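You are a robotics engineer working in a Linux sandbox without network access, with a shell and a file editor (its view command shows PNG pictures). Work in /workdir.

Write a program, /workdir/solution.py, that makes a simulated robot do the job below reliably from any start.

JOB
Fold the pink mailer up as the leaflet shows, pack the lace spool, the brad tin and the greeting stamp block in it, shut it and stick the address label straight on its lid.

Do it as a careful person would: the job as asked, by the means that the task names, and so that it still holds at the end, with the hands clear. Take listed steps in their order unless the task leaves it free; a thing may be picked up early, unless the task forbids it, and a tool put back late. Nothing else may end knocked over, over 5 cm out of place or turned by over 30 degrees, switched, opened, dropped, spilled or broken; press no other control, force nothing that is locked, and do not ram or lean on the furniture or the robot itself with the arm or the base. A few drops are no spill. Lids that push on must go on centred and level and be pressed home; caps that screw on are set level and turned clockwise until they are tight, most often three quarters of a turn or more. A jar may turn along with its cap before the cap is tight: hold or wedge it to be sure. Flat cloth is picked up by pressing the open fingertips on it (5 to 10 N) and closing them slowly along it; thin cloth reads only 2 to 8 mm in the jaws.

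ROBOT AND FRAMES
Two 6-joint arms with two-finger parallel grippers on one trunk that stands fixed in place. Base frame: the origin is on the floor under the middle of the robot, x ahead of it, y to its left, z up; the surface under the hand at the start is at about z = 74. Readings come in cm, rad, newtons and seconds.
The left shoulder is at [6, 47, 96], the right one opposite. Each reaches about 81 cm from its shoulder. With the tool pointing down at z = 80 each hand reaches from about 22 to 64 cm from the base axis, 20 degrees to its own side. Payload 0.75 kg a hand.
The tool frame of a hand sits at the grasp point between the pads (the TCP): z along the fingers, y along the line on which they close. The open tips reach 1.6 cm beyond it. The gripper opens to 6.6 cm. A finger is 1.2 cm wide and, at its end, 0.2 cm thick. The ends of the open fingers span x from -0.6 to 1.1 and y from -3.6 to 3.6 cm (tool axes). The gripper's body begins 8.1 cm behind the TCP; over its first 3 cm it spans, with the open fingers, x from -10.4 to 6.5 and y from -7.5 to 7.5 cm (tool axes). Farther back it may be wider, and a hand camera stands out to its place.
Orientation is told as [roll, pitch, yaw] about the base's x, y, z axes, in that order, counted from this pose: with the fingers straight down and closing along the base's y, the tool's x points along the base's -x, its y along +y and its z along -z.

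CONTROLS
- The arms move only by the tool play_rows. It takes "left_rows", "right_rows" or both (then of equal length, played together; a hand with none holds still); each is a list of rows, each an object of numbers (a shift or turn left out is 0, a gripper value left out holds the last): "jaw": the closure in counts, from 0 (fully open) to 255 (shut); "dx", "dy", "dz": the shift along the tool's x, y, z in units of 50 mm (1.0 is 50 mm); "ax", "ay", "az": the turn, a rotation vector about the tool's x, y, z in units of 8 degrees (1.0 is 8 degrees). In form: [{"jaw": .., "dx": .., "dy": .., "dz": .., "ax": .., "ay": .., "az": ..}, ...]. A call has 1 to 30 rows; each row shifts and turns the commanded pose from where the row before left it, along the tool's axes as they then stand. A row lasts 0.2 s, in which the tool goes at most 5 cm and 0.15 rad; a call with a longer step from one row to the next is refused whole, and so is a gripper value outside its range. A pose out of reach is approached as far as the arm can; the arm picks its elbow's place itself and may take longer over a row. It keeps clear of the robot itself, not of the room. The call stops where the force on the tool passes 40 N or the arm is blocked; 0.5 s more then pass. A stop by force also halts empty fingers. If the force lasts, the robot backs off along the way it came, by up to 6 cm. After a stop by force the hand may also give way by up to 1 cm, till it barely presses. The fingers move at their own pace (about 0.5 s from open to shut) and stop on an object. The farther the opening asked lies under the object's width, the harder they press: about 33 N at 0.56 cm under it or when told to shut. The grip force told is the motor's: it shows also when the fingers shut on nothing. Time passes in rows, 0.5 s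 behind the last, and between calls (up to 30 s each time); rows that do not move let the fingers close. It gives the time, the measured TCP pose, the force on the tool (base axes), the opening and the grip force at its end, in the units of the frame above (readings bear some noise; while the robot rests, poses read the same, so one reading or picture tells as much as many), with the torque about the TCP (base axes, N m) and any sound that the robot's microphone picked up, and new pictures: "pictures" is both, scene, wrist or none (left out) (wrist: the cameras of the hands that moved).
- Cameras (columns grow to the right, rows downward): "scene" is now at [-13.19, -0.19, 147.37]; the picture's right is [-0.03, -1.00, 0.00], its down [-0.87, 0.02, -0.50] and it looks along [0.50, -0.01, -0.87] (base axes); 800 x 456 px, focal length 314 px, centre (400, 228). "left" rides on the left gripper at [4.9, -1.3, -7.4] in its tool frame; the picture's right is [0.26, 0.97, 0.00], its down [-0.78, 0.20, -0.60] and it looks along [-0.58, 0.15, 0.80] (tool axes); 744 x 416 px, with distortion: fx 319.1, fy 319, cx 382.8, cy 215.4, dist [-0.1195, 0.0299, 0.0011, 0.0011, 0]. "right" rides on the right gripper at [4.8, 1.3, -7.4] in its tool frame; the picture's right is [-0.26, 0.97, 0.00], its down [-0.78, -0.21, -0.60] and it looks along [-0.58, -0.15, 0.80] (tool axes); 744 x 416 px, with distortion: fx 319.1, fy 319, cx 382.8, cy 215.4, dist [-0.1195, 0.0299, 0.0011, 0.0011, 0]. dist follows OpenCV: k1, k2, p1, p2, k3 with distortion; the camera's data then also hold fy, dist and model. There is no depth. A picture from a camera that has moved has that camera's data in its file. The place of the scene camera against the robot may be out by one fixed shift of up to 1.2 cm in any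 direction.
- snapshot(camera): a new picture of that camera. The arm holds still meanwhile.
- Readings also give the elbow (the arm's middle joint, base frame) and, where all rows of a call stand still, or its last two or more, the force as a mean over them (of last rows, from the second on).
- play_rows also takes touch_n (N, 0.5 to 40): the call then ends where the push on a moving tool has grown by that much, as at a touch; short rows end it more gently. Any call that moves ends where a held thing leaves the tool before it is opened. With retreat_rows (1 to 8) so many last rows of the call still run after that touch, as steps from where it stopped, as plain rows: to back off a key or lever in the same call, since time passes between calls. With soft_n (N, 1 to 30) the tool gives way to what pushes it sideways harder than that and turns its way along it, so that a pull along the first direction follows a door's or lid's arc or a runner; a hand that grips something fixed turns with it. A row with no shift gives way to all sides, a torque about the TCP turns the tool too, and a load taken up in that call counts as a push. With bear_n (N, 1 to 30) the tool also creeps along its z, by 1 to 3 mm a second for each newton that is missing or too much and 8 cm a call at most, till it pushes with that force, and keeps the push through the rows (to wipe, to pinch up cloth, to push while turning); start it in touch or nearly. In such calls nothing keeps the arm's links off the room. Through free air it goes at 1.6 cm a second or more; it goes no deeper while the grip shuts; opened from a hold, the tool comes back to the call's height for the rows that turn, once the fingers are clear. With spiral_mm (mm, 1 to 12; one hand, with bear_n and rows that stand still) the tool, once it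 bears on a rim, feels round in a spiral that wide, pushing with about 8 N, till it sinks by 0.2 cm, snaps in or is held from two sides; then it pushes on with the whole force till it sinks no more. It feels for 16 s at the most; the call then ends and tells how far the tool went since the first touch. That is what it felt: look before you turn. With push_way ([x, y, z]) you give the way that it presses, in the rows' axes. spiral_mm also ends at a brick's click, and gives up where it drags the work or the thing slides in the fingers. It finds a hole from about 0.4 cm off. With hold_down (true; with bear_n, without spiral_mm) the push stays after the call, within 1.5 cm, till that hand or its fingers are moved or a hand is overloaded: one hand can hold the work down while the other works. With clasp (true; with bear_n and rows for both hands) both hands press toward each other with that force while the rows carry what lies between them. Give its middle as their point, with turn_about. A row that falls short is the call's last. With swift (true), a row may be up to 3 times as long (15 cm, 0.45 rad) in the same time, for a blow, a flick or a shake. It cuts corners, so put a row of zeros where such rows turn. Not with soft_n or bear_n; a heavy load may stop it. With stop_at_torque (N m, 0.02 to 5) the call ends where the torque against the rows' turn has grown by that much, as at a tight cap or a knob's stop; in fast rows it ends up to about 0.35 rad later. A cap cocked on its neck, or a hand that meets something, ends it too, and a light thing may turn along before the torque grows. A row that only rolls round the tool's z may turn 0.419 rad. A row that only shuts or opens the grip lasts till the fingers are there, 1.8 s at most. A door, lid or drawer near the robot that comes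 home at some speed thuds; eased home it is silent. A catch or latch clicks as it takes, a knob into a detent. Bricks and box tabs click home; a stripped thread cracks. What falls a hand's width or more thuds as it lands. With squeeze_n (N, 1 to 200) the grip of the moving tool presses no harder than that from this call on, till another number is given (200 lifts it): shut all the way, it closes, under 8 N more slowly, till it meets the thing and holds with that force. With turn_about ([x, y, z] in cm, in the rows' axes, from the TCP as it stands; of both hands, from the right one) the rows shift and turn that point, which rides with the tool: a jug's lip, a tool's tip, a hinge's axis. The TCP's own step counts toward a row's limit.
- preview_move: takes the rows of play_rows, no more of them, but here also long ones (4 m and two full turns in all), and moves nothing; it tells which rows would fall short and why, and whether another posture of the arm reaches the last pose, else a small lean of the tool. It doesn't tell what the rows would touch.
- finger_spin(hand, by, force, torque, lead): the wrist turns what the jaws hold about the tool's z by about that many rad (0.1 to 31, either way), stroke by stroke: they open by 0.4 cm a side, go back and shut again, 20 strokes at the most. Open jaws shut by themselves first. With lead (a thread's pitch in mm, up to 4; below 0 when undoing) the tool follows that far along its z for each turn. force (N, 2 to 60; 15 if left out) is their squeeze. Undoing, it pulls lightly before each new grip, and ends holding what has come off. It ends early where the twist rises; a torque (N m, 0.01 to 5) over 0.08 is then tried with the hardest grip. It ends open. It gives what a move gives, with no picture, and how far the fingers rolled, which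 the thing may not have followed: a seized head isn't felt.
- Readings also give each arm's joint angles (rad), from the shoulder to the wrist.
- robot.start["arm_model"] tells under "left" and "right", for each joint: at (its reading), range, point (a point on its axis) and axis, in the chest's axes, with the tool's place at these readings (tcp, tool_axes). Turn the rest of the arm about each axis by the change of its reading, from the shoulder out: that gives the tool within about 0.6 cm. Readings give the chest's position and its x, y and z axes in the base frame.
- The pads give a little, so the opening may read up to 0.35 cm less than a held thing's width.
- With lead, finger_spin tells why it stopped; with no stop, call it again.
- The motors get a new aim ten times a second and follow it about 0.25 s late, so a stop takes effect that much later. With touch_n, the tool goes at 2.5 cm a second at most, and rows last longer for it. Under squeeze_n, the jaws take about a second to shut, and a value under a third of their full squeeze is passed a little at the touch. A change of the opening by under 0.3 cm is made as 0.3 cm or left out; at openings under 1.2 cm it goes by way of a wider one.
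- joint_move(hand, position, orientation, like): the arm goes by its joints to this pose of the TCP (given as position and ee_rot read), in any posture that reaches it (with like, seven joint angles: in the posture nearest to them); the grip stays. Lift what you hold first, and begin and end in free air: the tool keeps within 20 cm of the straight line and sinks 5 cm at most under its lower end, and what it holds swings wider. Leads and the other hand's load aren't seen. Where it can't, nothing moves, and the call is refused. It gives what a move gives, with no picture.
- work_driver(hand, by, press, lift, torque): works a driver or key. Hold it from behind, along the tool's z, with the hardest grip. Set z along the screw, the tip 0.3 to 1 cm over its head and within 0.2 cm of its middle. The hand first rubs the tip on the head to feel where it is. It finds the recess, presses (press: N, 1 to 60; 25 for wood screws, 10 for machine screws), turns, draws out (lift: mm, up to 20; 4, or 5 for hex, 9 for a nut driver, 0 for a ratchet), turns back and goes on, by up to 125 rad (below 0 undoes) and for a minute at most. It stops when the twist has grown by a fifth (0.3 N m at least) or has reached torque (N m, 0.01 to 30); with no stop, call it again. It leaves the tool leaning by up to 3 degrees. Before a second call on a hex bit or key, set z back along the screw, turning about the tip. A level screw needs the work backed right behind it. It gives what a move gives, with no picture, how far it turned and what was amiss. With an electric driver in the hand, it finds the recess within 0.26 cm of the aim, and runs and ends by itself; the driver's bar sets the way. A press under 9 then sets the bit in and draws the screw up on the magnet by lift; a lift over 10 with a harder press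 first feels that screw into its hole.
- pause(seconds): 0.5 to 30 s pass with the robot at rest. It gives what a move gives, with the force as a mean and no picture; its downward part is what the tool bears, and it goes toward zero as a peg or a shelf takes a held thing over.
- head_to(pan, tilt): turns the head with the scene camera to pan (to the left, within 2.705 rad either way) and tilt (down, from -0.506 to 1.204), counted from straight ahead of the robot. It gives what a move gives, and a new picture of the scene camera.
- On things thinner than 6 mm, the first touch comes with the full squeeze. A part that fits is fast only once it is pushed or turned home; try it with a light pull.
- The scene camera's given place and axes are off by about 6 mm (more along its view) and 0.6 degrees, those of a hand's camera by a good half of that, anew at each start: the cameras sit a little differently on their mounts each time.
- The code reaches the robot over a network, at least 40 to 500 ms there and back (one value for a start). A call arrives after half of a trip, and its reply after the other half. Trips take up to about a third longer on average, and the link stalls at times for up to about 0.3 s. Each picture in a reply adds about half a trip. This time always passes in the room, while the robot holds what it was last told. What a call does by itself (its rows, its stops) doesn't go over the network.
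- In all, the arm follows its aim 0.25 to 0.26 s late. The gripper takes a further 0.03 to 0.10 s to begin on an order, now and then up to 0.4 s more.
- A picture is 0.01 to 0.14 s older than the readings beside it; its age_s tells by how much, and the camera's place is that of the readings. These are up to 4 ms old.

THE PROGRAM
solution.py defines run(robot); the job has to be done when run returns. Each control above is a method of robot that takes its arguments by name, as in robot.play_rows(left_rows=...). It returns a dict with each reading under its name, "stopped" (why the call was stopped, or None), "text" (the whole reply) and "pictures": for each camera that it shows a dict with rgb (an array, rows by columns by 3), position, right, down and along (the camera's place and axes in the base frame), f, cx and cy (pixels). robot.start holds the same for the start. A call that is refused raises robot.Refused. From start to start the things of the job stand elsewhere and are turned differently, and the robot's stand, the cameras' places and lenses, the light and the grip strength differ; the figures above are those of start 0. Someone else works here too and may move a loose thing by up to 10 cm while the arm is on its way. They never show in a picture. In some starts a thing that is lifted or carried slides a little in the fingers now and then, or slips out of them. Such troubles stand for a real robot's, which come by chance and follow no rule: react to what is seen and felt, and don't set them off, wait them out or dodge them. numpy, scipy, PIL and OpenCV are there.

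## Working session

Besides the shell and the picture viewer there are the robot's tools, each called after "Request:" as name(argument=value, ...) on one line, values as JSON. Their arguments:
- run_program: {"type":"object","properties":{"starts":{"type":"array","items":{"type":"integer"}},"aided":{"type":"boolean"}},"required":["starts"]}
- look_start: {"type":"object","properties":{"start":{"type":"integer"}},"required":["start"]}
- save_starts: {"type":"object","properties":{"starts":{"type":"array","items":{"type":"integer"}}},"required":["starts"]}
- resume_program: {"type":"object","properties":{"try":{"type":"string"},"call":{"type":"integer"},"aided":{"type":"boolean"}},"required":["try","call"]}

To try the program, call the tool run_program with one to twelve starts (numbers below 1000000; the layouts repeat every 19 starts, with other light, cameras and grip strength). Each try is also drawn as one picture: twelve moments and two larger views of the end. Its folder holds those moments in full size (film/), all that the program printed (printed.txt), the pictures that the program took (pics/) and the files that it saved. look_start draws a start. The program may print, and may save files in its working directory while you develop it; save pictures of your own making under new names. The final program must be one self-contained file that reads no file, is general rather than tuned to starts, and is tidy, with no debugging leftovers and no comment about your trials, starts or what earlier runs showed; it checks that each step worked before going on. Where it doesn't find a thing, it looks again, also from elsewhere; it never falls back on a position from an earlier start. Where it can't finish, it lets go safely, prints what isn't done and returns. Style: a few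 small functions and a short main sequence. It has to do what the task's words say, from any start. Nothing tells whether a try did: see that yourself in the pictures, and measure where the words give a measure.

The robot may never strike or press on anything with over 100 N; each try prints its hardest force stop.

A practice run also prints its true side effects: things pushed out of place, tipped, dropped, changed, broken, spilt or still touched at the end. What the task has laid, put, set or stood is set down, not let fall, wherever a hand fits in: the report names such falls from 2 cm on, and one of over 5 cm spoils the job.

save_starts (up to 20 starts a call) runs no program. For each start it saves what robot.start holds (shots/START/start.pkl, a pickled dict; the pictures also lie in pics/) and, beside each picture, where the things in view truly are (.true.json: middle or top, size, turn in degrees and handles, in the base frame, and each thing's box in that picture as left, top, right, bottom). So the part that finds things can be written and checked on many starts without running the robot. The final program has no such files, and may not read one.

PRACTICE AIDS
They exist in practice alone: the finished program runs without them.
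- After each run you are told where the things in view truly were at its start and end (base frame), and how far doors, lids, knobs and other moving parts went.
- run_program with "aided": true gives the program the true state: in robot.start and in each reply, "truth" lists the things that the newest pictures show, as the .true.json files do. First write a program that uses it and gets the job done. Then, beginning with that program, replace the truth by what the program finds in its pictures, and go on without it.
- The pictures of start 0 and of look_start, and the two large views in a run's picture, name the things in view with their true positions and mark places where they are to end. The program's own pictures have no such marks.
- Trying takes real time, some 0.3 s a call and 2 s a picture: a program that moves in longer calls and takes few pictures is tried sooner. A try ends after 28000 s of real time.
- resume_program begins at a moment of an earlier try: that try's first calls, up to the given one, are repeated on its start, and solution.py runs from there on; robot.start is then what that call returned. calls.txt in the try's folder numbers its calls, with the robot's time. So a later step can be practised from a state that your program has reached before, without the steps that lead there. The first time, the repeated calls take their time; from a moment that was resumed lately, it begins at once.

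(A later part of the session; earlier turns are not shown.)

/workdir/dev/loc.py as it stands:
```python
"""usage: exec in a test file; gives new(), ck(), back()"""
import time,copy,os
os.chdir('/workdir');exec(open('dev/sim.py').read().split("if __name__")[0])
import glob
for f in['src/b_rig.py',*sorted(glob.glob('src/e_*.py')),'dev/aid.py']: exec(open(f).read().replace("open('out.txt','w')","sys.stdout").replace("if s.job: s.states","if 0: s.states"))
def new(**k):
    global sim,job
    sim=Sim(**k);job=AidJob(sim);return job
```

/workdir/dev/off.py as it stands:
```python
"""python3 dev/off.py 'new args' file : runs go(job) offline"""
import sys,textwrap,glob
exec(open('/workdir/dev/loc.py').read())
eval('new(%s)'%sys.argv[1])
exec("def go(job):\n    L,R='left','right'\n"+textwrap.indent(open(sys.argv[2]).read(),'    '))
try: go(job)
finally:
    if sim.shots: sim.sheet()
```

```bash
cd /workdir && cat src/a_geometry.py src/b_rig.py src/c_mailer.py
```

```text
"""Folds a mailer box from its flat blank, packs three things in it, shuts it and labels it."""
from collections import namedtuple

import cv2
import numpy as np
from scipy.ndimage import map_coordinates
from scipy.optimize import least_squares
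from scipy.spatial.transform import Rotation

TABLE = 74.0
OPEN = 6.6
HANDS = ('left', 'right')
OTHER = {'left': 'right', 'right': 'left'}
SIGN = {'left': -1, 'right': 1}

Aim = namedtuple('Aim', 'p R gap')


class Failed(Exception):
    """A step could not be done."""


# ---------------------------------------------------------------- geometry

def vec(*v):
    return np.array(v, float)


def unit(v):
    return np.asarray(v, float) / np.linalg.norm(v)


def sin(degrees):
    return np.sin(np.radians(degrees))


def cos(degrees):
    return np.cos(np.radians(degrees))


def turn(rotvec):
    return Rotation.from_rotvec(rotvec).as_matrix()


def rotvec(R):
    return Rotation.from_matrix(R).as_rotvec()


def rot_y(a):
    c, s = np.cos(a), np.sin(a)
    return np.array([[c, 0, s], [0, 1, 0], [-s, 0, c]])


def rot_z(a):
    c, s = np.cos(a), np.sin(a)
    return np.array([[c, -s, 0], [s, c, 0], [0, 0, 1]])


def wrap(a, period=2 * np.pi):
    return (a + period / 2) % period - period / 2


def down(x=0, y=0):
    """The direction of fingers that point down and lean, tip first, by so many degrees toward x and y."""
    return unit([np.tan(np.radians(x)), np.tan(np.radians(y)), -1])


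class Frame:
    """An origin and three axes, possibly mirrored, in which places for a hand are told."""

    def __init__(self, origin, axes):
        self.origin, self.axes = np.asarray(origin, float), axes

    def point(self, p):
        return self.origin + np.asarray(p, float) @ self.axes.T

    def local(self, p):
        return (np.asarray(p, float) - self.origin) @ self.axes

    def aim(self, tip, along, camera, gap, finger=None):
        """The tool pose with the fingers along a direction and the hand camera on a given side.

        The tip of the finger on the side `finger`, else the point between both tips, comes to `tip`."""
        z = unit(self.axes @ along)
        y = unit(np.cross(z, self.axes @ camera))
        R = np.column_stack([np.cross(y, z), y, z])
        which = 0 if finger is None else np.sign(y @ self.axes @ finger)
        return Aim(self.point(tip) - R @ vec(.25, which * gap / 2, 1.6), R, gap)


BASE = Frame([0, 0, 0], np.eye(3))


def shifted(aim, x=0, y=0, z=0):
    return aim._replace(p=aim.p + vec(x, y, z))


# ---------------------------------------------------------------- the arms

JOINT_LOW = vec(-3.054, -1.815, .2, -3.054, -1.83, -3.054)
JOINT_HIGH = vec(3.054, 1.22, 3.1, 3.054, 2.199, 3.054)
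STIFFNESS = vec(80, 280, 270, 60, 120, 10)
UPPER_ARM, FOREARM, HAND_LENGTH = vec(5.95, 0, 30), 30.0, 19.97


def shoulder(hand):
    return vec(6, -47 * SIGN[hand], 96)


def easy_aim(hand, tip, lean, gap=0):
    """Fingertips at a place, with the hand in the plane of the arm and leaning back toward the shoulder."""
    away = unit((tip - shoulder(hand)) * [1, 1, 0])
    return BASE.aim(tip, sin(lean) * away - vec(0, 0, cos(lean)), -away, gap)


def swung(hand, aim, toward, distance):
    """The aim moved by the waist alone, the softest joint, to the side on which a direction lies."""
    reach = aim.p - shoulder(hand)
    spin = rot_z(np.sign(np.cross(reach, toward)[2]) * distance / np.hypot(*reach[:2]))
    return Aim(shoulder(hand) + spin @ reach, spin @ aim.R, aim.gap)


def arm_chain(hand, q):
    """Elbow, wrist, tool point, tool axes and the six joint axes."""
    m = SIGN[hand]
    R1 = rot_z(m * q[0])
    R2 = R1 @ rot_y(q[1])
    R3 = R2 @ rot_y(q[2])
    R4 = R3 @ rot_z(m * q[3])
    R5 = R4 @ rot_y(q[4])
    R6 = R5 @ rot_z(m * q[5])
    elbow = shoulder(hand) + R2 @ UPPER_ARM
    wrist = elbow + R3[:, 2] * FOREARM
    axes = [m * R1[:, 2], R1[:, 1], R1[:, 1], m * R3[:, 2], R4[:, 1], m * R5[:, 2]]
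    return elbow, wrist, wrist + R6[:, 2] * HAND_LENGTH, R6, np.array(axes)


def forward(hand, q):
    return arm_chain(hand, q)[2:4]


def inverse(hand, p, R):
    """Joint angles for a tool pose, or None where it is out of reach."""
    m, upper = SIGN[hand], np.linalg.norm(UPPER_ARM)
    w = p - HAND_LENGTH * R[:, 2] - shoulder(hand)
    bend = (w @ w - upper ** 2 - FOREARM ** 2) / (2 * upper * FOREARM)
    if abs(bend) > 1:
        return None
    bend, crank = np.arccos(bend), np.arctan2(UPPER_ARM[0], UPPER_ARM[2])
    waist = np.arctan2(w[1], w[0])
    lift = np.arctan2(np.hypot(w[0], w[1]), w[2]) - crank
    lift -= np.arctan2(FOREARM * np.sin(bend), upper + FOREARM * np.cos(bend))
    M = (rot_z(waist) @ rot_y(lift + bend + crank)).T @ R
    q = vec(m * waist, lift, bend + crank, m * np.arctan2(M[1, 2], M[0, 2]),
            np.arccos(np.clip(M[2, 2], -1, 1)), m * np.arctan2(M[2, 1], -M[2, 0]))
    return q if (q > JOINT_LOW).all() and (q < JOINT_HIGH).all() else None


def pushing(hand, aim, force):
    """The aim beyond a touch at which the soft joints press there with the fingertips with a force (N)."""
    q = inverse(hand, aim.p, aim.R)
    if q is None:
        return aim
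    elbow, wrist, p, R, axes = arm_chain(hand, q)
    levers = p + 1.6 * R[:, 2] - np.array([shoulder(hand), shoulder(hand), elbow, wrist, wrist, wrist])
    return Aim(*forward(hand, q + (np.cross(levers / 100, force) * axes).sum(1) / STIFFNESS), aim.gap)


def gravity_load(hand, q):
    """Rough torque (N m) that the arm's weight puts on each joint."""
    elbow, wrist, _, R, axes = arm_chain(hand, q)
    pivots = np.array([shoulder(hand), shoulder(hand), elbow, wrist, wrist, wrist])
    load = np.zeros(6)
    for centre, mass, last in (((pivots[0] + elbow) / 2, .8, 2), ((elbow + wrist) / 2, .7, 3),
                               (wrist + 8 * R[:, 2], .9, 6)):
        arm = (centre - pivots[:last]) / 100
        load[:last] += 9.81 * mass * (arm[:, 0] * axes[:last, 1] - arm[:, 1] * axes[:last, 0])
    return load


# ---------------------------------------------------------------- moving

FRICTION = np.radians([.14, .9, .46, .13, .24, .16])
SAG = np.radians([0, -.165, -.06, -.5, -.6, 0])
FINGERS_DOWN = np.diag([-1., 1, -1])


def jaw(gap):
    return round(255 * (1 - gap / OPEN))


class Arm:
    """One arm: its calibration, where it is meant to be, and the pose that its motors were told."""

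    def __init__(self, hand, reading):
        self.hand = hand
        self.offset, self.flex, self.shift = np.zeros(6), np.zeros(6), np.zeros(3)
        self.way, self.bias = np.zeros(6), np.zeros(6)
        self.read(reading)
        self.aim = Aim(*self.true_pose(), OPEN)
        self.stop()

    def read(self, reading):
        R = Rotation.from_euler('xyz', reading[self.hand + '_ee_rot']).as_matrix() @ FINGERS_DOWN
        self.pose = np.array(reading[self.hand + '_position']), R
        self.q = inverse(self.hand, *self.pose)
        if self.q is None:
            self.q = np.delete(reading[self.hand + '_joint angles'], 2)
        self.force = np.array(reading[self.hand + '_ft_force'])
        self.gap = reading[self.hand + '_gripper_width']

    def stop(self):
        """After a stop the motors hold about the pose that was reached."""
        self.told, self.q_aim, self.exact = self.pose, self.q.copy(), False
        self.aim = Aim(*self.true_pose(), self.aim.gap)

    def true_pose(self):
        p, R = forward(self.hand, self.q + self.offset + self.flex * gravity_load(self.hand, self.q))
        return p + self.shift, R

    def joints(self, aim):
        """The joint readings at which the tool truly is at aim, or None."""
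        q = inverse(self.hand, aim.p - self.shift, aim.R)
        return None if q is None else q - self.offset - self.flex * gravity_load(self.hand, q)

    def row(self, aim, slack):
        """The row that takes the tool on to aim, with the joints' sag and (unless slack) friction allowed for."""
        q = self.joints(aim)
        if not slack:
            self.way = np.clip(self.way + (q - self.q_aim) / np.radians(.1), -1, 1)
        p, R = forward(self.hand, q + self.way * FRICTION + SAG * gravity_load(self.hand, q) + self.bias)
        shift, spin = self.told[1].T @ (p - self.told[0]), rotvec(self.told[1].T @ R)
        spin *= min(1, .148 / max(np.linalg.norm(spin), 1e-9))
        shift *= min(1, 4.9 / max(np.linalg.norm(shift), 1e-9))
        self.told = self.told[0] + self.told[1] @ shift, self.told[1] @ turn(spin)
        self.q_aim, self.aim = q, aim
        values = [*shift / 5, *np.degrees(spin) / 8, jaw(aim.gap)]
        return dict(zip(('dx', 'dy', 'dz', 'ax', 'ay', 'az', 'jaw'), map(float, values)))

    def line(self, aims, step, start=None):
        """Straight pieces through the aims, at most step cm a row."""
        path = [start or self.aim]
        for b in aims:
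            a = path[-1]
            spin = rotvec(a.R.T @ b.R)
            n = int(np.ceil(max(np.linalg.norm(b.p - a.p) / step, np.linalg.norm(spin) / min(.12, .08 * step), .1)))
            path += [Aim(a.p + (b.p - a.p) * t, a.R @ turn(spin * t), b.gap) for t in np.arange(1, n + 1) / n]
        return path[1:]

    def arc(self, start, aim):
        """The way to an aim on which the joints turn evenly; for long moves in free air."""
        a, b = inverse(self.hand, *start[:2]), inverse(self.hand, *aim[:2])
        if a is None or b is None:
            raise Failed(f'a place is out of the {self.hand} arm\'s reach')
        for n in range(1, 200):
            poses = [forward(self.hand, a + (b - a) * t) for t in np.linspace(0, 1, n + 1)]
            if all(np.linalg.norm(u[0] - v[0]) < 3.5 and np.linalg.norm(rotvec(u[1].T @ v[1])) < .125
                   for u, v in zip(poses, poses[1:])):
                return [Aim(p, R, aim.gap) for p, R in poses[1:]]


class Rig:
    """Both arms, moved in true coordinates."""

    def __init__(self, robot):
        self.robot = robot
        self.arms = {hand: Arm(hand, robot.start) for hand in HANDS}
        self.reply = robot.start

    def take(self, reply):
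        self.reply = reply
        for arm in self.arms.values():
            arm.read(reply)

    def play(self, paths, free=False, slack=False, **options):
        """Plays paths (hand: aims, one a row). Tells whether they ran to their end."""
        n = max(map(len, paths.values()))
        if any(self.arms[hand].joints(aim) is None for hand in paths for aim in paths[hand]):
            raise Failed('a place is out of reach')
        before = {hand: self.arms[hand].q for hand in paths}
        for first in range(0, n, 30):
            rows = {hand + '_rows': [self.arms[hand].row(path[min(i, len(path) - 1)], slack)
                                     for i in range(first, min(n, first + 30))] for hand, path in paths.items()}
            self.take(self.robot.play_rows(**rows, **options))
            if self.reply['stopped'] or 'out of reach' in self.reply['text']:
                for hand in HANDS if self.reply['stopped'] else paths:
                    self.arms[hand].stop()
                return False
        for hand in paths if free else ():
            arm = self.arms[hand]
            arm.bias += .3 * np.clip(arm.q_aim - arm.q, -.015, .015) * (abs(arm.q - before[hand]) > .015) * arm.exact
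        return True

    def move(self, hand, *aims, step=1.5, **options):
        return self.play({hand: self.arms[hand].line(aims, step)}, **options)

    def both(self, aims, step=1.5, **options):
        """Moves both hands in step through their lists of aims."""
        paths = {hand: self.arms[hand].line(aims[hand], step) for hand in HANDS}
        n = max(map(len, paths.values()))
        return self.play({hand: [path[i * len(path) // n] for i in range(n)] for hand, path in paths.items()}, **options)

    def grip(self, hand, gap, squeeze=200):
        """Opens or shuts the fingers and tells the opening that they come to."""
        arm = self.arms[hand]
        arm.aim = arm.aim._replace(gap=gap)
        self.take(self.robot.play_rows(**{hand + '_rows': [{'jaw': jaw(gap)}]}, squeeze_n=squeeze))
        return arm.gap

    def wait(self, seconds):
        self.take(self.robot.pause(seconds=seconds))

    def restate(self, hand):
        """Tells the motors their pose outright, since rows only count on from the last one."""
        arm = self.arms[hand]
        angles = Rotation.from_matrix(arm.told[1] @ FINGERS_DOWN).as_euler('xyz')
        self.take(self.robot.joint_move(hand=hand, position=arm.told[0].tolist(), orientation=angles.tolist(),
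                                        like=np.insert(arm.q, 2, 0).tolist()))
        arm.exact = True

    def travel(self, hand, aim, height):
        """Goes up till the fingers are height cm over the table, across, and down to aim."""
        arm = self.arms[hand]
        up, over = (shifted(a, z=max(0, TABLE + height + 1.6 - a.p[2])) for a in (arm.aim, aim))
        if not arm.exact:
            self.move(hand, up, step=3)
            self.restate(hand)
        path = arm.line([up], 3) + arm.arc(up, over) + [over] + arm.line([aim], 2, start=over)
        if not self.play({hand: path}, free=True):
            raise Failed(f'the {hand} arm was stopped on its way')


# ---------------------------------------------------------------- the mailer

CARD = .3
HALF_WIDTH, HALF_DEPTH, WALL = 9.33, 5.65, 6.33
EAR_X, EAR, SIDE_END, TOP_END, INNER_END = 9.0, 5.26, 15.65, 16.3, 22.45
LID_Y, TUCK_Y, WING_X = 11.94, 22.94, 8.22

Panel = namedtuple('Panel', 'parent pivot axis outline')


def blank_panels():
    """The blank lying flat, x to the right and y toward the lid. Angles count toward the shut box."""
    def mirrored(half):
        return half + [(-x, y) for x, y in reversed(half)]

    def both_ends(half):
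        return half + [(x, -y) for x, y in reversed(half)]

    panels = {
        'base': Panel(None, (0, 0), (1, 0), mirrored([(HALF_WIDTH, -HALF_DEPTH), (HALF_WIDTH, HALF_DEPTH)])),
        'front wall': Panel('base', (0, -HALF_DEPTH), (-1, 0), mirrored([(EAR_X, -11.98), (EAR_X, -HALF_DEPTH)])),
        'back wall': Panel('base', (0, HALF_DEPTH), (1, 0), mirrored([(EAR_X, HALF_DEPTH), (EAR_X, LID_Y)])),
        'lid': Panel('back wall', (0, LID_Y), (1, 0), mirrored([(WING_X, LID_Y), (WING_X, TUCK_Y)])),
        'tuck flap': Panel('lid', (0, TUCK_Y), (1, 0),
                           mirrored([(7.75, TUCK_Y), (7.75, 26.6), (7.2, 28), (5.75, 28.57)]))}
    ear = [(EAR_X, 5.9), (EAR_X + EAR, 5.9), (EAR_X + EAR, 10.17), (11.63, 11.66), (EAR_X, 11.66)]
    wing = [(WING_X, 12.2), (10.58, 13.04), (12.51, 15.09), (13.6, 16.9), (13.6, 20.37), (WING_X, 22.25)]
    for hand, s in SIGN.items():
        for name, parent, x, outline in (
                ('front ear', 'front wall', EAR_X, [(x, -y) for x, y in reversed(ear)]),
                ('back ear', 'back wall', EAR_X, ear),
                ('outer wall', 'base', HALF_WIDTH, both_ends([(HALF_WIDTH, -5.65), (SIDE_END, -5.65)])),
                ('wall top', hand + ' outer wall', SIDE_END, both_ends([(SIDE_END, -5.4), (TOP_END, -5.4)])),
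                ('inner wall', hand + ' wall top', TOP_END, both_ends([(TOP_END, -5.4), (INNER_END, -5.11)])),
                ('lid wing', 'lid', WING_X, wing)):
            panels[f'{hand} {name}'] = Panel(parent, (s * x, 0), (0, -s), [(s * u, y) for u, y in outline][::s])
    return panels


PANELS = blank_panels()


class Mailer:
    """Where the mailer lies and how far each crease is folded (degrees)."""

    def __init__(self, x, y, yaw):
        self.place = vec(x, y, yaw)
        self.angles = {name: 0. for name in PANELS if name != 'base'}

    def frame(self, hand='right'):
        """The floor of the box on the table, with x toward the side of that hand."""
        return Frame([*self.place[:2], TABLE], rot_z(np.radians(self.place[2])) * [SIGN[hand], 1, 1])

    def panel(self, name, hand='right', angles=None):
        """The frame that carries a panel's flat coordinates (z = 0 in the middle of the card) to where it is."""
        angles = {**self.angles, **(angles or {})}
        origin, axes = np.zeros(3), np.eye(3)
        while name != 'base':
            pivot = vec(*PANELS[name].pivot, 0)
            fold = turn(vec(*PANELS[name].axis, 0) * np.radians(angles[name]))
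            origin, axes, name = pivot + fold @ (origin - pivot), fold @ axes, PANELS[name].parent
        floor = self.frame()
        return Frame(floor.point(origin + [0, 0, CARD / 2]), floor.axes @ axes * [SIGN[hand], 1, 1])
```

```bash
cd /workdir && cat src/e_fold.py; cat dev/mk2.sh; cat /tmp/o.sh /tmp/b.sh
```

```text
# ---------------------------------------------------------------- folding

def slide(job, goal):
    """Slides the flat blank over the table to goal (x, y, yaw) under the fingertips of both hands."""
    def at(hand, place, z):
        return easy_aim(hand, Mailer(*place).frame(hand).point((11, 9, z)), 20)
    start = job.box.place
    for hand in HANDS:
        job.travel(hand, at(hand, start, 2.5))
    job.rig.both({hand: [at(hand, start, -.9)] for hand in HANDS}, step=.7)
    job.rig.both({hand: [at(hand, start + (goal - start) * t, -.9) for t in np.linspace(.2, 1, 5)] for hand in HANDS})
    for _ in range(3):
        lag = {hand: (at(hand, goal, 0).p - arm.true_pose()[0])[:2] for hand, arm in job.rig.arms.items()}
        if max(np.hypot(*v) for v in lag.values()) < .6:
            break
        job.rig.both({hand: [shifted(arm.aim, *lag[hand])] for hand, arm in job.rig.arms.items()}, step=.7)
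    job.rig.both({hand: [at(hand, goal, -.9), at(hand, goal, 2.5)] for hand in HANDS})


def pin(job, hand, u=7., y=2.8, lean=35, force=(0, 0, -16)):
    """Pins the blank to the table with the fingertips."""
    side = job.box.frame(hand)
    over, touch = (side.aim(tip, down(x=-lean), (-1, 0, 0), 0) for tip in ((u, max(y, -2.5), 2.5), (u, y, .4)))
    job.travel(hand, over)
    job.rig.move(hand, touch, pushing(hand, touch, side.axes @ force), step=.7)
    return touch


def unpin(job, hand):
    """Takes the load off the fingertips where they stand and lifts them."""
    here = Aim(*job.rig.arms[hand].true_pose(), job.rig.arms[hand].aim.gap)
    job.rig.move(hand, here, shifted(here, z=1), shifted(here, *vec(0, 0, 1) - 5 * here.R[:, 2]), step=1)


def let_go(job, hand, gap=None, rise=3.):
    """Opens the fingers, if asked, and draws them back along their length."""
    if gap is not None:
        job.rig.grip(hand, gap)
    aim = job.rig.arms[hand].aim
    job.rig.move(hand, aim._replace(p=aim.p - rise * aim.R[:, 2]))


def hook(job, hand, pivot, out, camera, tilt=(0, 0), gap=OPEN):
    """Gives aims for the outer fingertip of a hand, by its distance from a crease and its height."""
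    side, out = job.box.frame(hand), vec(*out, 0)

    def at(distance, z, lean=5):
        return side.aim(vec(*pivot, z) + distance * out, down(*(tilt - lean * out[:2])), camera, gap, finger=out)
    return at, side.axes @ -out


def pry(job, hand, crease, length, angle=55, force=7, pinned=None):
    """Lifts the edge of a flat panel with the friction of a fingertip, far enough for it to stay off the table."""
    at, inward = hook(job, hand, *crease)
    arm = job.rig.arms[hand]

    def astray(aim):
        p, R = arm.true_pose()
        tip = vec(.25, -np.sign(aim.R[:, 1] @ inward) * OPEN / 2, 1.6)
        return p + R @ tip - aim.p - aim.R @ tip
    job.travel(hand, at(length + 1, 2))
    job.rig.move(hand, at(length + 1, -.5), step=.7)
    table = astray(at(length + 1, 0))[2]
    job.rig.move(hand, at(length + 1, table - .2), pushing(hand, at(length - .4, table - .2), 6 * inward), step=.4)
    edge = astray(at(length, 0))
    arc = [pushing(hand, shifted(at(length * cos(a), length * sin(a)), *edge),
                   force * vec(*inward[:2] * cos(a), -sin(a)) + .3 * force * vec(*inward[:2] * sin(a), cos(a)) * min(1, a / 15))
           for a in range(0, angle + 1, 3)]
    if pinned:
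        job.rig.both({hand: arc[:1], OTHER[hand]: [pushing(OTHER[hand], pinned, vec(0, 0, -20) - .5 * force * inward)]}, step=.5)
    job.rig.move(hand, *arc, step=.6)
    paths = {hand: [at(length + 1.5, length * sin(angle))]}
    if pinned:
        job.rig.both({**paths, OTHER[hand]: [pushing(OTHER[hand], pinned, vec(0, 0, -16))]})
    else:
        job.rig.move(hand, *paths[hand])


def fold_flat(job, hand, crease, length, angle, force, last=170, dwell=3, roll=.2):
    """Goes under an edge that stands at some angle and folds the panel right over; it springs back to about upright."""
    at, inward = hook(job, hand, *crease)
    radius = .72 * length

    def behind(a):
        if a < 90:
            return at(length * cos(a), max(.7, length * sin(a) + radius - length))
        return at(radius * cos(a), .4 + (radius - .4) * sin(a), 5 + roll * (a - 90))

    def against(a):
        return pushing(hand, behind(a), force * vec(*inward[:2] * sin(a), cos(a)))
    job.travel(hand, shifted(behind(angle), *-1.5 * inward))
    job.rig.move(hand, behind(angle), *map(against, np.linspace(angle + 10, last - 20, 10)), step=.8)
    job.rig.move(hand, against(last - 10), against(last), step=.15)
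    job.rig.wait(dwell)
    job.rig.move(hand, *map(behind, range(last - 15, 89, -15)), at(1.5, radius), at(2.5, length + 2))


def sweep_front_ear(job, hand, last=120, dwell=3):
    """Sweeps a front ear round its upright crease, far enough for it to spring back to nearly square."""
    side = job.box.frame(hand)

    def at(angle, z=3.8, radius=3.7):
        return side.aim((EAR_X - .8 + radius * cos(angle), radius * sin(angle) - HALF_DEPTH, z), down(x=-20), (0, -1, 0), 0)

    def against(angle):
        return pushing(hand, at(angle), side.axes @ vec(-3.5 * sin(angle), 3.5 * cos(angle), 0))
    first = job.box.angles[hand + ' front ear'] - 50
    job.travel(hand, at(first))
    job.rig.move(hand, *map(against, np.linspace(first + 25, last, 14)), step=.8)
    job.rig.wait(dwell)
    job.rig.move(hand, *map(at, np.linspace(last - 20, 50, 4)), at(50, z=8))


def ear_grip(job, hand, wall, slant, gap=0):
    """The aim for fingers that hold a back ear at some slant, with the back wall at an angle."""
    ear = job.box.panel(hand + ' back ear', hand, {'back wall': wall, hand + ' back ear': 90})
    return ear.aim((EAR_X + 3.2, 9.2, 0), (-cos(slant), -sin(slant), 0), (-sin(slant), cos(slant), 0), gap)


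def swing_back_wall(job, hand, slant, first, last, lift=0, bear=0):
    """Turns the back wall by its ear from one angle to another, with forces along the way and downward."""
    def aim(a):
        force = job.box.frame().axes @ vec(0, -lift * sin(a + 42), lift * cos(a + 42) - bear)
        return pushing(hand, ear_grip(job, hand, a, slant), force)
    job.rig.move(hand, *map(aim, np.linspace(first, last, 10)), step=.8)


def raise_back_wall(job, hand):
    """Brings the back wall upright in two strokes and goes on holding it by its ear, pressed onto the table."""
    other = OTHER[hand]
    pin(job, other, u=2, y=1, lean=25, force=(0, 0, -19))
    job.look()
    job.travel(hand, ear_grip(job, hand, 0, 20, 3.5))
    job.rig.grip(hand, 0)
    swing_back_wall(job, hand, 20, 0, 63, lift=4)
    job.rig.wait(5)
    swing_back_wall(job, hand, 20, 58, 30)
    job.rig.grip(hand, 2.5)
    job.look()
    angle = job.box.angles['back wall']
    job.rig.move(hand, ear_grip(job, hand, angle, 52, 2.5))
    job.rig.grip(hand, 0)
    swing_back_wall(job, hand, 52, angle, 55, bear=5)
    unpin(job, other)
    job.park(other)
    swing_back_wall(job, hand, 52, 55, 89, bear=15)


def tipped(job, hand, aim, angle):
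    """An aim of the hand that holds the box, with the box tipped over its edge on that hand's side."""
    side = job.box.frame(hand)
    edge, spin = side.point((HALF_WIDTH, 0, 0)), side.axes @ rot_y(np.radians(angle)) @ side.axes.T
    return Aim(edge + spin @ (aim.p - edge), spin @ aim.R, aim.gap)


def roll_side(job, hand):
    """Pushes a side wall up, rolls its inner half over the ears and pinches that in till the tabs are in their slots."""
    side, holder = job.box.frame(hand), OTHER[hand]
    level = job.rig.arms[holder].aim

    def at(u, z, gap, lean=6, force=(0, 0, 0)):
        aim = side.aim((u, SIDE_Y, z), down(x=-lean), (0, 1, 0), gap, finger=(-1, 0, 0))
        return pushing(hand, aim, side.axes @ force)

    def rising(a):
        return at(HALF_WIDTH + SIDE * cos(a) + .75, SIDE * sin(a) - 2.8, np.interp(a, (40, 80), (0, OPEN)), force=(-2, 0, 0))

    def rolling(a):
        radius = np.interp(a, (0, 85, 170), (3.9, 3.4, 5))
        u, z = 9 - radius * sin(a) + .45 * min(0, cos(a)), 6.5 + radius * cos(a)
        gap = min(np.interp(a, (110, 135), (11.3, 9.5)) - u, OPEN)
        return at(u, z, gap, np.interp(a, (120, 170), (6, 0)), vec(-cos(min(a, 90)), 0, -sin(a)) * 19 / radius)
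    job.rig.move(holder, *(tipped(job, holder, level, a) for a in (4, 8, 12)), step=.6)
    job.travel(hand, at(24.5, 3, 0))
    job.rig.move(hand, at(22.3, 3.2, 0), step=.6)
    job.rig.both({hand: [rising(34)], holder: [tipped(job, holder, level, a) for a in (8, 4, 0)]}, step=.4)
    job.rig.move(hand, *map(rising, range(42, 91, 8)), step=1);job.shot('up')
    job.rig.move(hand, *map(rolling, range(5, 46, 10)), step=.8);job.shot('45')
    job.rig.move(hand, *map(rolling, range(55, 96, 10)), step=.8);job.shot('90')
    for a in range(100, 171, 20):
        job.rig.move(hand, *map(rolling, range(a - 5, a + 11, 5)), step=.5);job.shot(str(a))
    job.rig.move(hand, at(8.7, 1.5, .6, lean=0), step=.3)
    job.rig.grip(hand, 0)


SIDE, SIDE_Y = INNER_END - HALF_WIDTH, -2.6
FRONT_EDGE = (-3.5, -HALF_DEPTH), (0, -1), (1, 0, 0)
FRONT_CREASE = (3.5, -HALF_DEPTH), (0, -1), (-1, 0, 0), (-35, 0)
EAR_EDGE = (EAR_X, 8), (1, 0), (0, -1, 0)
EAR_CREASE = *EAR_EDGE, (-25, 0), 0
# usage: sh dev/mk2.sh 'code for go(job)' START [RUN CALL]
cd /workdir; cat src/a_geometry.py src/b_rig.py src/c_mailer.py src/e_*.py dev/cal.py dev/aid.py > solution.py
python3 - "$@" >> solution.py <<'EOP'
import sys,pickle,textwrap
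a=sys.argv
if len(a)>3: print('N0=%s\nSTATE=%r'%(a[4],pickle.load(open(f'runs/{a[3]}/states.pkl','rb'))[int(a[4])]))
else: print('N0=0;STATE=None')
print(f'''
def go(job):
    L,R='left','right'
{textwrap.indent(a[1],'    ')}
def run(robot):
    job=AidJob(robot,CAL[{a[2]}],STATE,N0)
    try: go(job)
    except Exception:
        import traceback;say(traceback.format_exc()[-700:])
    job.tap.save()
''')
EOP
python3 -c "compile(open('solution.py').read(),'s','exec')"
cd /workdir; python3 dev/off.py "$1" /tmp/x.txt 2>&1 | grep -v -E "^[0-9]+ (tr |travel.restate|[a-z_.]*wait).*\| *$" | cut -c1-190
cd /workdir; d=$(ls -dt runs/*_start* | head -1); [ -n "$1" ] && d=runs/$1; echo $d; grep -v -E "^[0-9]+ (tr |travel.restate|[a-z_.]*wait).*\| *$" $d/out.txt | cut -c1-200 | tail -n ${2:-200}
```

```bash
cd /workdir && cat dev/aid.py dev/cal.py dev/off.py; wc dev/sim.py dev/loc.py
```

```text
import pickle, os
np.set_printoptions(precision=2,suppress=True,linewidth=170)
LOG=open('out.txt','w')
def say(*a): print(*a,file=LOG,flush=True)
def tidy(t):
    import re
    return re.sub(r'-0(?![.\d])','0',re.sub(r' +',' ',t).replace('[ ','[').replace('. ',' ').replace(' ]',']').replace('.]',']')).replace('travel.travel','tr')
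def short(n): return ''.join(w[0] for w in n.split())
class Tap:
    """logs calls and stores the job's state after each"""
    def __init__(s,robot,n=0): s._r=robot;s.start=robot.start;s.Refused=robot.Refused;s.n=n;s.states={};s.job=None;s.log=[];s.last='';s.ang={};s.shown={};s.b0=0
    def keep(s):
        if s.job: s.states[s.n]=pickle.dumps(dict(arms={h:{**a.__dict__,'aim':tuple(a.aim)} for h,a in s.job.rig.arms.items()},box=s.job.box.__dict__,ang=s.ang,more=getattr(s.job,'more',{})))
    def save(s):
        s.keep();pickle.dump(s.states,open('states.pkl','wb'));pickle.dump(s.log,open('log.pkl','wb'))
    def __getattr__(s,name):
        def f(**k):
            import traceback
            r=getattr(s._r,name)(**k);s.n+=1;job=s.job
            if name=='snapshot': s.keep();return r
            st=[f.name for f in traceback.extract_stack()[:-1] if f.name not in('play','move','run','f','<module>','<lambda>')][-2:]
            out=f'{s.n} '+'.'.join(st)
            for h in HANDS:
                a=job.rig.arms[h];a.read(r)
                if h+'_rows' in k:
                    p,R=a.true_pose();F=job.box.frame(h)
                    out+=f' {h[0]} {F.local(p+R@[.25,0,1.6]).round(1)} e{((p-a.aim.p)@F.axes).round(1)} F{(a.force@F.axes).round(0)} w{a.gap:.1f}'
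            for t in r.get('truth',[]):
                if 'now' in t: s.ang[t['name'][12:]]=t['now']
                if t['name']=='pink mailer': s.ang['box']=[*t['centre'][:2],t['yaw'],t['tilt']]
            an=' '.join(f'{short(n)}={v:.0f}' for n,v in s.ang.items() if n!='box' and abs(v-getattr(s,'shown',{}).get(n,0))>1.5)
            s.shown={**getattr(s,'shown',{}),**{n:v for n,v in s.ang.items() if n!='box' and abs(v-getattr(s,'shown',{}).get(n,0))>1.5}}
            b=np.array(s.ang.get('box',[0]*4))
            if abs(b-getattr(s,'b0',0)).dot([1,1,.3,.3])>.4: an+=f' box{b.round(1)}';s.b0=b
            snd=[l for l in r['text'].split('\n') if 'sound' in l or 'hear' in l or 'click' in l or 'out of reach' in l]
            say(tidy(out),'|',tidy(an),(r['stopped'] or '')[:80],*r.get('hits',[]),*snd)
            s.log.append(dict(r=r,n=s.n,ang=dict(s.ang),told={h:a.told for h,a in job.rig.arms.items()},hands=[h for h in HANDS if h+'_rows' in k]))
            if r['stopped'] or 'out of reach' in r['text']:
                for h in HANDS:
                    if h+'_rows' in k or r['stopped']: job.rig.arms[h].stop()
            s.keep();return r
        return f
class AidJob:
    def __init__(s,robot,cal=None,state=None,n=0):
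        s.tap=Tap(robot,n);s.tap.job=s;s.rig=Rig(s.tap);s.box=Mailer(0,0,0);s.height=9
        if cal:
            for h,x in zip(HANDS,np.array(cal)):
                a=s.rig.arms[h];a.offset,a.flex,a.shift=x[:6],x[12:18],x[18:];a.stop()
        if state:
            st=pickle.loads(state);s.box.__dict__=st['box'];s.tap.ang=st['ang']
            for h in HANDS: s.rig.arms[h].__dict__={**st['arms'][h],'aim':Aim(*st['arms'][h]['aim'])}
        for t in robot.start['truth']:
            if 'now' in t: s.tap.ang[t['name'][12:]]=t['now']
            if t['name']=='pink mailer': s.tap.ang['box']=[*t['centre'][:2],t['yaw'],t['tilt']]
        s.look()
    def look(s,*a,**k):
        s.box.place=vec(*s.tap.ang['box'][:3]);s.box.angles.update({n:v for n,v in s.tap.ang.items() if n!='box'})
    def shot(s,tag,eye=(-35,10,12)):
        if 'sim' in globals(): sim.shot(tag,eye)
    def travel(s,hand,aim,low=False):
        if low: s.rig.move(hand,aim,free=True)
        else: s.rig.travel(hand,aim,s.height)
    def park(s,hand):
        s.travel(hand,s.box.frame(hand).aim((20,0,17),down(x=-20),(0,-1,0),OPEN))
CAL={3:[[0.00515, 0.00228, -0.00296, -0.02277, 0.02506, -0.01202, -0.44805, -0.17163, 0.47073, -0.00297, -0.00292, 0.00136, 0.0, 0.00028, -0.0003, 0.00459, 0.00373, -0.0, 0.27051, -0.11332, 0.06628], [0.01694, 0.00283, 0.0008, -0.0704, 0.0036, 0.01914, -0.11447, 0.0108, -0.57901, -0.00114, -2e-05, 0.00085, -0.0, 0.00037, -0.00131, -0.01071, -0.00921, 0.0, -0.05988, 0.24077, -0.29801]],0:[[0.01112, 0.00758, -0.0134, -0.02215, -0.00796, 0.01954, 0.09337, 0.14294, 0.04867, 0.0005, 0.00619, -0.00165, 0.0, -0.00061, 0.00376, 0.00368, 0.00147, 0.0, 0.01861, 0.20852, 0.14365], [-0.01078, -0.01746, 0.0186, 0.02031, -0.00771, -0.0133, 0.02454, -0.07769, 0.13386, 0.00813, -0.0034, -0.00073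, 0.0, 0.0012, -0.00061, 0.00753, 0.00135, 0.0, 0.05711, 0.08139, 0.09693]]}
"""python3 dev/off.py 'new args' file : runs go(job) offline"""
import sys,textwrap,glob
exec(open('/workdir/dev/loc.py').read())
eval('new(%s)'%sys.argv[1])
exec("def go(job):\n    L,R='left','right'\n"+textwrap.indent(open(sys.argv[2]).read(),'    '))
try: go(job)
finally:
    if sim.shots: sim.sheet()
  134   693 12341 dev/sim.py
    8    30   430 dev/loc.py
  142   723 12771 total
```

```bash
cd /workdir && ls runs/048_start0 runs/048_start0/pics runs/048_start0/film; cat dev/sheet.py; python3 -c "
import pickle
L=pickle.load(open('runs/048_start0/log.pkl','rb'))
for e in L[-3:]:
    print(e['n'],e['r']['text'][:1500]);print()
for t in L[-1]['r']['truth']: print(t)
"
```

```text
runs/048_start0:
calls.txt
film
film.png
log.pkl
out.txt
pics
printed.txt
solution.py
states.pkl

runs/048_start0/film:
00_245s.png
01_261s.png
02_261s.png
03_278s.png
04_294s.png
05_294s.png
06_314s.png
07_314s.png
08_333s.png
09_337s.png
10_337s.png
11_338s.png

runs/048_start0/pics:
147_scene.json
147_scene.png
import sys,glob
from PIL import Image,ImageDraw
def sheet(files,out,cols=4,w=400,crop=None):
    ims=[Image.open(f).convert('RGB') for f in files]
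    if crop: ims=[i.crop(crop) for i in ims]
    h=int(w*ims[0].height/ims[0].width)
    S=Image.new('RGB',(cols*w,h*((len(ims)+cols-1)//cols)))
    for k,(i,f) in enumerate(zip(ims,files)):
        i=i.resize((w,h),Image.LANCZOS);ImageDraw.Draw(i).text((3,3),f.split('/')[-1][:-4],fill=(0,255,0));S.paste(i,(k%cols*w,k//cols*h))
    S.save(out)
if __name__=='__main__':
    sheet(sys.argv[3:],'v/a.png',int(sys.argv[1]),int(sys.argv[2]))
110 time: 335.4
left_position: [34.2, 3.07, 78.14]
left_ee_rot: [0.021, -0.007, -3.086]
left_ft_force: [4.4, -5.3, -2.5]
left_moment: [0.11, 0.07, -0.01]
left_gripper_width: 0.84
left_finger_force: 19.6
left_joint angles: [0.995, 0.799, 0.0, 1.279, 0.017, 1.049, -2.1]
left_elbow: [19.99, 25.49, 112.7]
right_position: [39.59, -14.03, 78.77]
right_ee_rot: [-0.005, 0.67, -3.116]
right_ft_force: [0.6, -0.2, -0.1]
right_moment: [-0.04, 0.0, -0.11]
right_gripper_width: 0.19
right_finger_force: 32.4
right_joint angles: [0.993, 0.552, 0.0, 1.944, -1.218, 0.574, -1.136]
right_elbow: [17.41, -29.59, 118.42]
left joints allow a turn about the tool's z of: [0.873, -5.061]
chest position: [0.0, 0.01, 96.0]
chest axes: [[1.0, 0.0, 0.0], [0.0, 1.0, 0.0], [0.0, 0.0, 1.0]]
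head pan, tilt: [-0.026, 1.052]

111 time: 336.4
left_position: [34.19, 3.1, 78.14]
left_ee_rot: [0.019, -0.007, -3.086]
left_ft_force: [4.6, -5.8, -2.5]
left_mean force: [3.91, -5.88, -2.4]
left_moment: [0.07, 0.05, 0.02]
left_gripper_width: 0.84
left_finger_force: 19.6
left_joint angles: [0.995, 0.798, 0.0, 1.279, 0.017, 1.049, -2.1]
left_elbow: [19.99, 25.49, 112.7]
right_position: [39.58, -14.02, 78.77]
right_ee_rot: [-0.004, 0.668, -3.115]
right_ft_force: [0.2, -0.7, 0.9]
right_mean force: [1.09, -0.52, 0.43]
right_moment: [-0.03, 0.0, -0.08]
right_gripper_width: 0.19
right_finger_force: 33.1
right_joint angles: [0.993, 0.552, 0.0, 1.944, -1.218, 0.574, -1.138]
right_elbow: [17.31, -29.6, 118.41]
left joints allow a turn about the tool's z of: [0.873, -5.061]
chest position: [0.0, 0.01, 96.0]
chest axes: [[1.0, 0.0, 0.0], [0.0, 1.0, 0.0], [0.0, 0.0, 1.0]]
head pan, tilt: [-0.026, 1.052]

113 time: 337.9
left_position: [34.21, 3.04, 78.26]
left_ee_rot: [0.024, -0.003, -3.085]
left_ft_force: [4.3, -6.5, -2.1]
left_mean force: [3.79, -6.36, -2.69]
left_moment: [0.09, 0.08, 0.03]
left_gripper_width: 3.07
left_finger_force: 0.1
left_joint angles: [0.995, 0.796, 0.0, 1.281, 0.017, 1.045, -2.101]
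left_elbow: [19.99, 25.49, 112.7]
right_position: [39.38, -13.77, 78.8]
right_ee_rot: [-0.002, 0.668, -3.103]
right_ft_force: [-0.3, 0.7, 2.4]
right_mean force: [0.32, -0.07, 1.05]
right_moment: [-0.08, 0.02, -0.1]
right_gripper_width: 0.19
right_finger_force: 32.8
right_joint angles: [1.0, 0.552, 0.0, 1.943, -1.218, 0.572, -1.141]
right_elbow: [17.21, -29.49, 118.41]
left joints allow a turn about the tool's z of: [0.873, -5.061]
chest position: [0.0, 0.01, 96.0]
chest axes: [[1.0, 0.0, 0.0], [0.0, 1.0, 0.0], [0.0, 0.0, 1.0]]
head pan, tilt: [-0.026, 1.052]

{'name': 'pink mailer', 'centre': [37.7, -5.5, 74.2], 'size': [18.6, 11.3, 0.3], 'yaw': -88.0, 'tilt': 0, 'foot_top_z': [74.0, 74.3]}
{'name': 'lace spool', 'centre': [28.0, 34.5, 75.3], 'size': [4.2, 4.2, 1.7], 'yaw': 88.0, 'tilt': 0, 'foot_top_z': [74.5, 76.2]}
{'name': 'pink mailer inside', 'top': [38.1, -5.5, 74.3], 'size': [14.2, 8.6], 'yaw': -88.0}
{'name': 'brad tin', 'centre': [27.6, 25.1, 75.3], 'size': [4.0, 4.0, 1.7], 'yaw': -92.0, 'tilt': 0, 'foot_top_z': [74.5, 76.2]}
{'name': 'greeting stamp block', 'centre': [32.8, 29.6, 75.3], 'size': [4.4, 2.4, 1.7], 'yaw': -92.0, 'tilt': 0, 'foot_top_z': [74.5, 76.2]}
{'name': 'address label', 'centre': [39.6, 29.4, 82.0], 'size': [6.0, 8.5, 0.0], 'yaw': -92.0, 'tilt': 0, 'foot_top_z': [81.9, 82.1]}
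{'name': 'pink mailer right back ear', 'centre': [41.2, -14.3, 77.1], 'handles': [[39.2, -14.4, 76.7]], 'moves': 'turns', 'axis': [0.01, 0.0, -1.0], 'pivot': [43.7, -14.3, 77.4], 'now': 90.8, 'shut_open': [90.0, 0.0]}
{'name': 'pink mailer left inner wall', 'centre': [37.3, 2.1, 77.9], 'handles': [[37.4, 1.2, 75.7]], 'moves': 'turns', 'axis': [1.0, 0.04, 0.0], 'pivot': [37.3, 3.3, 80.7], 'now': 91.8, 'shut_open': [90.0, 0.0]}
{'name': 'pink mailer left outer wall', 'centre': [37.3, 3.9, 77.3], 'moves': 'turns', 'axis': [1.0, 0.04, 0.0], 'pivot': [37.3, 3.8, 74.2], 'now': 88.5, 'shut_open': [90.0, 0.0]}
{'name': 'pink mailer left wall top', 'centre': [37.3, 3.6, 80.6], 'moves': 'turns', 'axis': [1.0, 0.04, 0.0], 'pivot': [37.3, 4.0, 80.4], 'now': 66.6, 'shut_open': [90.0, 0.0]}
{'name': 'pink mailer right front ear', 'centre': [34.5, -14.9, 77.5], 'handles': [[36.5, -15.0, 77.3]], 'moves': 'turns', 'axis': [-0.12, -0.01, 0.99], 'pivot': [32.0, -14.8, 77.4], 'now': 84.9, 'shut_open': [90.0, 0.0]}
{'name': 'pink mailer right outer wall', 'centre': [38.2, -18.0, 74.2], 'moves': 'turns', 'axis': [-1.0, -0.04, 0.0], 'pivot': [38.1, -14.9, 74.1], 'now': 0.5, 'shut_open': [90.0, 0.0]}
{'name': 'pink mailer left back ear', 'centre': [40.4, 3.6, 77.1], 'handles': [[38.5, 3.5, 76.7]], 'moves': 'turns', 'axis': [-0.01, 0.0, 1.0], 'pivot': [42.9, 3.7, 77.4], 'now': 89.5, 'shut_open': [90.0, 0.0]}
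{'name': 'pink mailer right wall top', 'centre': [38.4, -21.5, 74.2], 'moves': 'turns', 'axis': [-1.0, -0.04, 0.0], 'pivot': [38.3, -21.1, 74.2], 'now': 0.1, 'shut_open': [90.0, 0.0]}
{'name': 'pink mailer right lid wing', 'centre': [43.6, -15.8, 86.0], 'handles': [[43.7, -18.1, 87.1]], 'moves': 'turns', 'axis': [0.01, 0.0, -1.0], 'pivot': [43.5, -13.5, 85.8], 'now': 0.1, 'shut_open': [90.0, 0.0]}
{'name': 'pink mailer front wall', 'centre': [31.6, -5.8, 77.2], 'moves': 'turns', 'axis': [-0.04, 1.0, 0.0], 'pivot': [32.0, -5.8, 74.1], 'now': 82.9, 'shut_open': [90.0, 0.0]}
```

```bash
cd /workdir && python3 -c "
import pickle
for run in ('048_start0','042_start0'):
  L=pickle.load(open(f'runs/{run}/log.pkl','rb'))
  for e in L[-14:]:
    print(e['n'],' '.join(''.join(w[0] for w in t['name'][12:].split())+'=%.1f'%t['now'] for t in sorted(e['r'].get('truth',[]),key=lambda t:t['name']) if 'now' in t))
"; cat runs/048_start0/printed.txt | tail -30; ls shots/0 shots/0/pics
```

```text
99 bw=91.3 fw=81.7 liw=-0.0 lwt=-0.1 rbe=88.8 rfe=82.7 riw=-0.1 rlw=0.1 row=10.5 rwt=0.0
100 bw=91.3 fw=81.7 liw=-0.0 lwt=-0.1 rbe=88.8 rfe=82.7 riw=-0.1 rlw=0.1 row=10.5 rwt=0.0
101 bw=91.3 liw=0.0 low=-0.4 lwt=-0.0 rbe=88.9 rfe=82.7 riw=-0.1 rlw=0.1 row=10.3 rwt=0.0
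102 bw=91.0 liw=12.8 low=22.2 lwt=13.7 rbe=90.4 rfe=84.5 riw=-0.1 rlw=0.1 row=0.8 rwt=0.0
103 bw=91.0 liw=14.6 llw=0.1 low=75.2 lwt=21.1 rbe=90.7 rfe=84.7 rlw=0.1 row=0.8 rwt=0.0
104 bw=90.9 liw=20.1 llw=0.1 low=90.4 lwt=36.4 rbe=90.8 rfe=84.8 rlw=0.1 row=0.8 rwt=0.0
105 fw=82.0 lbe=90.4 liw=26.8 low=88.5 lwt=81.2 rbe=90.8 rfe=84.9 rlw=0.1 row=0.8 rwt=0.0
106 fw=82.0 lbe=90.4 liw=35.7 low=88.7 lwt=81.9 rbe=90.9 rfe=84.9 rlw=0.1 row=0.8 rwt=0.0
107 fw=82.0 lbe=90.4 liw=50.9 low=87.9 lwt=81.7 rbe=90.9 rfe=85.0 rlw=0.1 row=0.8 rwt=0.0
108 fw=82.2 lbe=90.4 liw=72.0 low=88.9 lwt=80.3 rbe=91.0 rfe=85.0 rlw=0.1 row=0.8 rwt=0.0
109 fw=82.6 lbe=89.5 liw=87.5 low=89.0 lwt=80.6 rbe=92.2 rfe=85.0 rlw=0.1 row=0.8 rwt=0.1
110 fw=82.9 lbe=89.6 liw=109.7 low=90.0 lwt=70.4 rbe=92.5 rfe=84.9 rlw=0.1 row=0.8 rwt=0.1
111 fw=82.9 lbe=89.6 liw=109.7 low=90.0 lwt=70.4 rbe=92.3 rfe=84.9 rlw=0.1 row=0.8 rwt=0.1
113 fw=82.9 lbe=89.5 liw=91.8 low=88.5 lwt=66.6 rbe=90.8 rfe=84.9 rlw=0.1 row=0.5 rwt=0.1
125 bw=31.6 fw=81.5 lbe=90.3 liw=-0.2 low=0.2 lwt=4.1 rbe=91.2 riw=19.0 row=91.4 rwt=78.2
126 bw=31.6 fw=81.7 lbe=90.3 liw=-0.2 low=0.2 lwt=4.1 rbe=90.8 riw=50.8 row=91.0 rwt=77.8
127 bw=31.6 fw=81.7 lbe=90.3 liw=-0.2 low=0.2 lwt=4.1 rbe=90.3 riw=55.7 row=90.6 rwt=78.0
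128 bw=31.6 fw=81.9 lbe=90.3 liw=-0.2 low=0.2 lwt=4.1 rbe=90.2 riw=67.9 row=88.4 rwt=77.0
129 bw=31.6 fw=82.0 lbe=90.3 liw=-0.2 low=0.2 lwt=4.1 rbe=90.1 riw=79.7 row=88.5 rwt=74.7
130 bw=31.6 fw=82.0 lbe=90.3 liw=-0.2 low=0.2 lwt=4.1 rbe=90.1 riw=88.4 row=88.9 rwt=76.2
131 bw=31.6 fw=82.1 lbe=90.2 liw=-0.2 low=0.2 lwt=4.1 rbe=89.9 riw=103.2 row=89.4 rwt=68.2
132 bw=31.6 fw=82.2 lbe=90.2 liw=-0.2 low=0.2 lwt=4.1 rbe=89.6 riw=111.2 row=90.0 rwt=68.8
134 bw=31.6 fw=82.2 lbe=90.2 liw=-0.2 low=0.2 lwt=4.1 rbe=89.6 riw=99.4 row=89.0 rwt=65.4
135 bw=31.6 fw=82.2 lbe=90.2 liw=-0.2 low=0.3 lwt=4.1 rbe=89.6 riw=60.2 row=50.7 rwt=43.4
136 bw=31.6 fw=82.2 lbe=90.2 liw=-0.2 llw=0.1 low=0.3 lwt=4.1 riw=60.2 row=50.6 rwt=43.4
137 bw=31.2 fw=82.1 lbe=90.2 liw=-0.2 llw=0.1 low=0.3 lwt=4.2 riw=60.1 row=50.6 rwt=43.4
138 bw=31.2 fw=81.7 lbe=90.2 liw=-0.2 low=0.3 lwt=4.2 rbe=89.6 riw=60.1 row=50.5 rwt=43.3
139 fw=81.7 lbe=90.2 liw=-0.2 low=0.3 lwt=4.2 rbe=89.6 riw=60.1 row=50.5 rwt=43.3
shots/0:
pics
start.pkl

shots/0/pics:
000_left.json
000_left.png
000_left.true.json
000_right.json
000_right.png
000_right.true.json
000_scene.json
000_scene.png
000_scene.true.json
```

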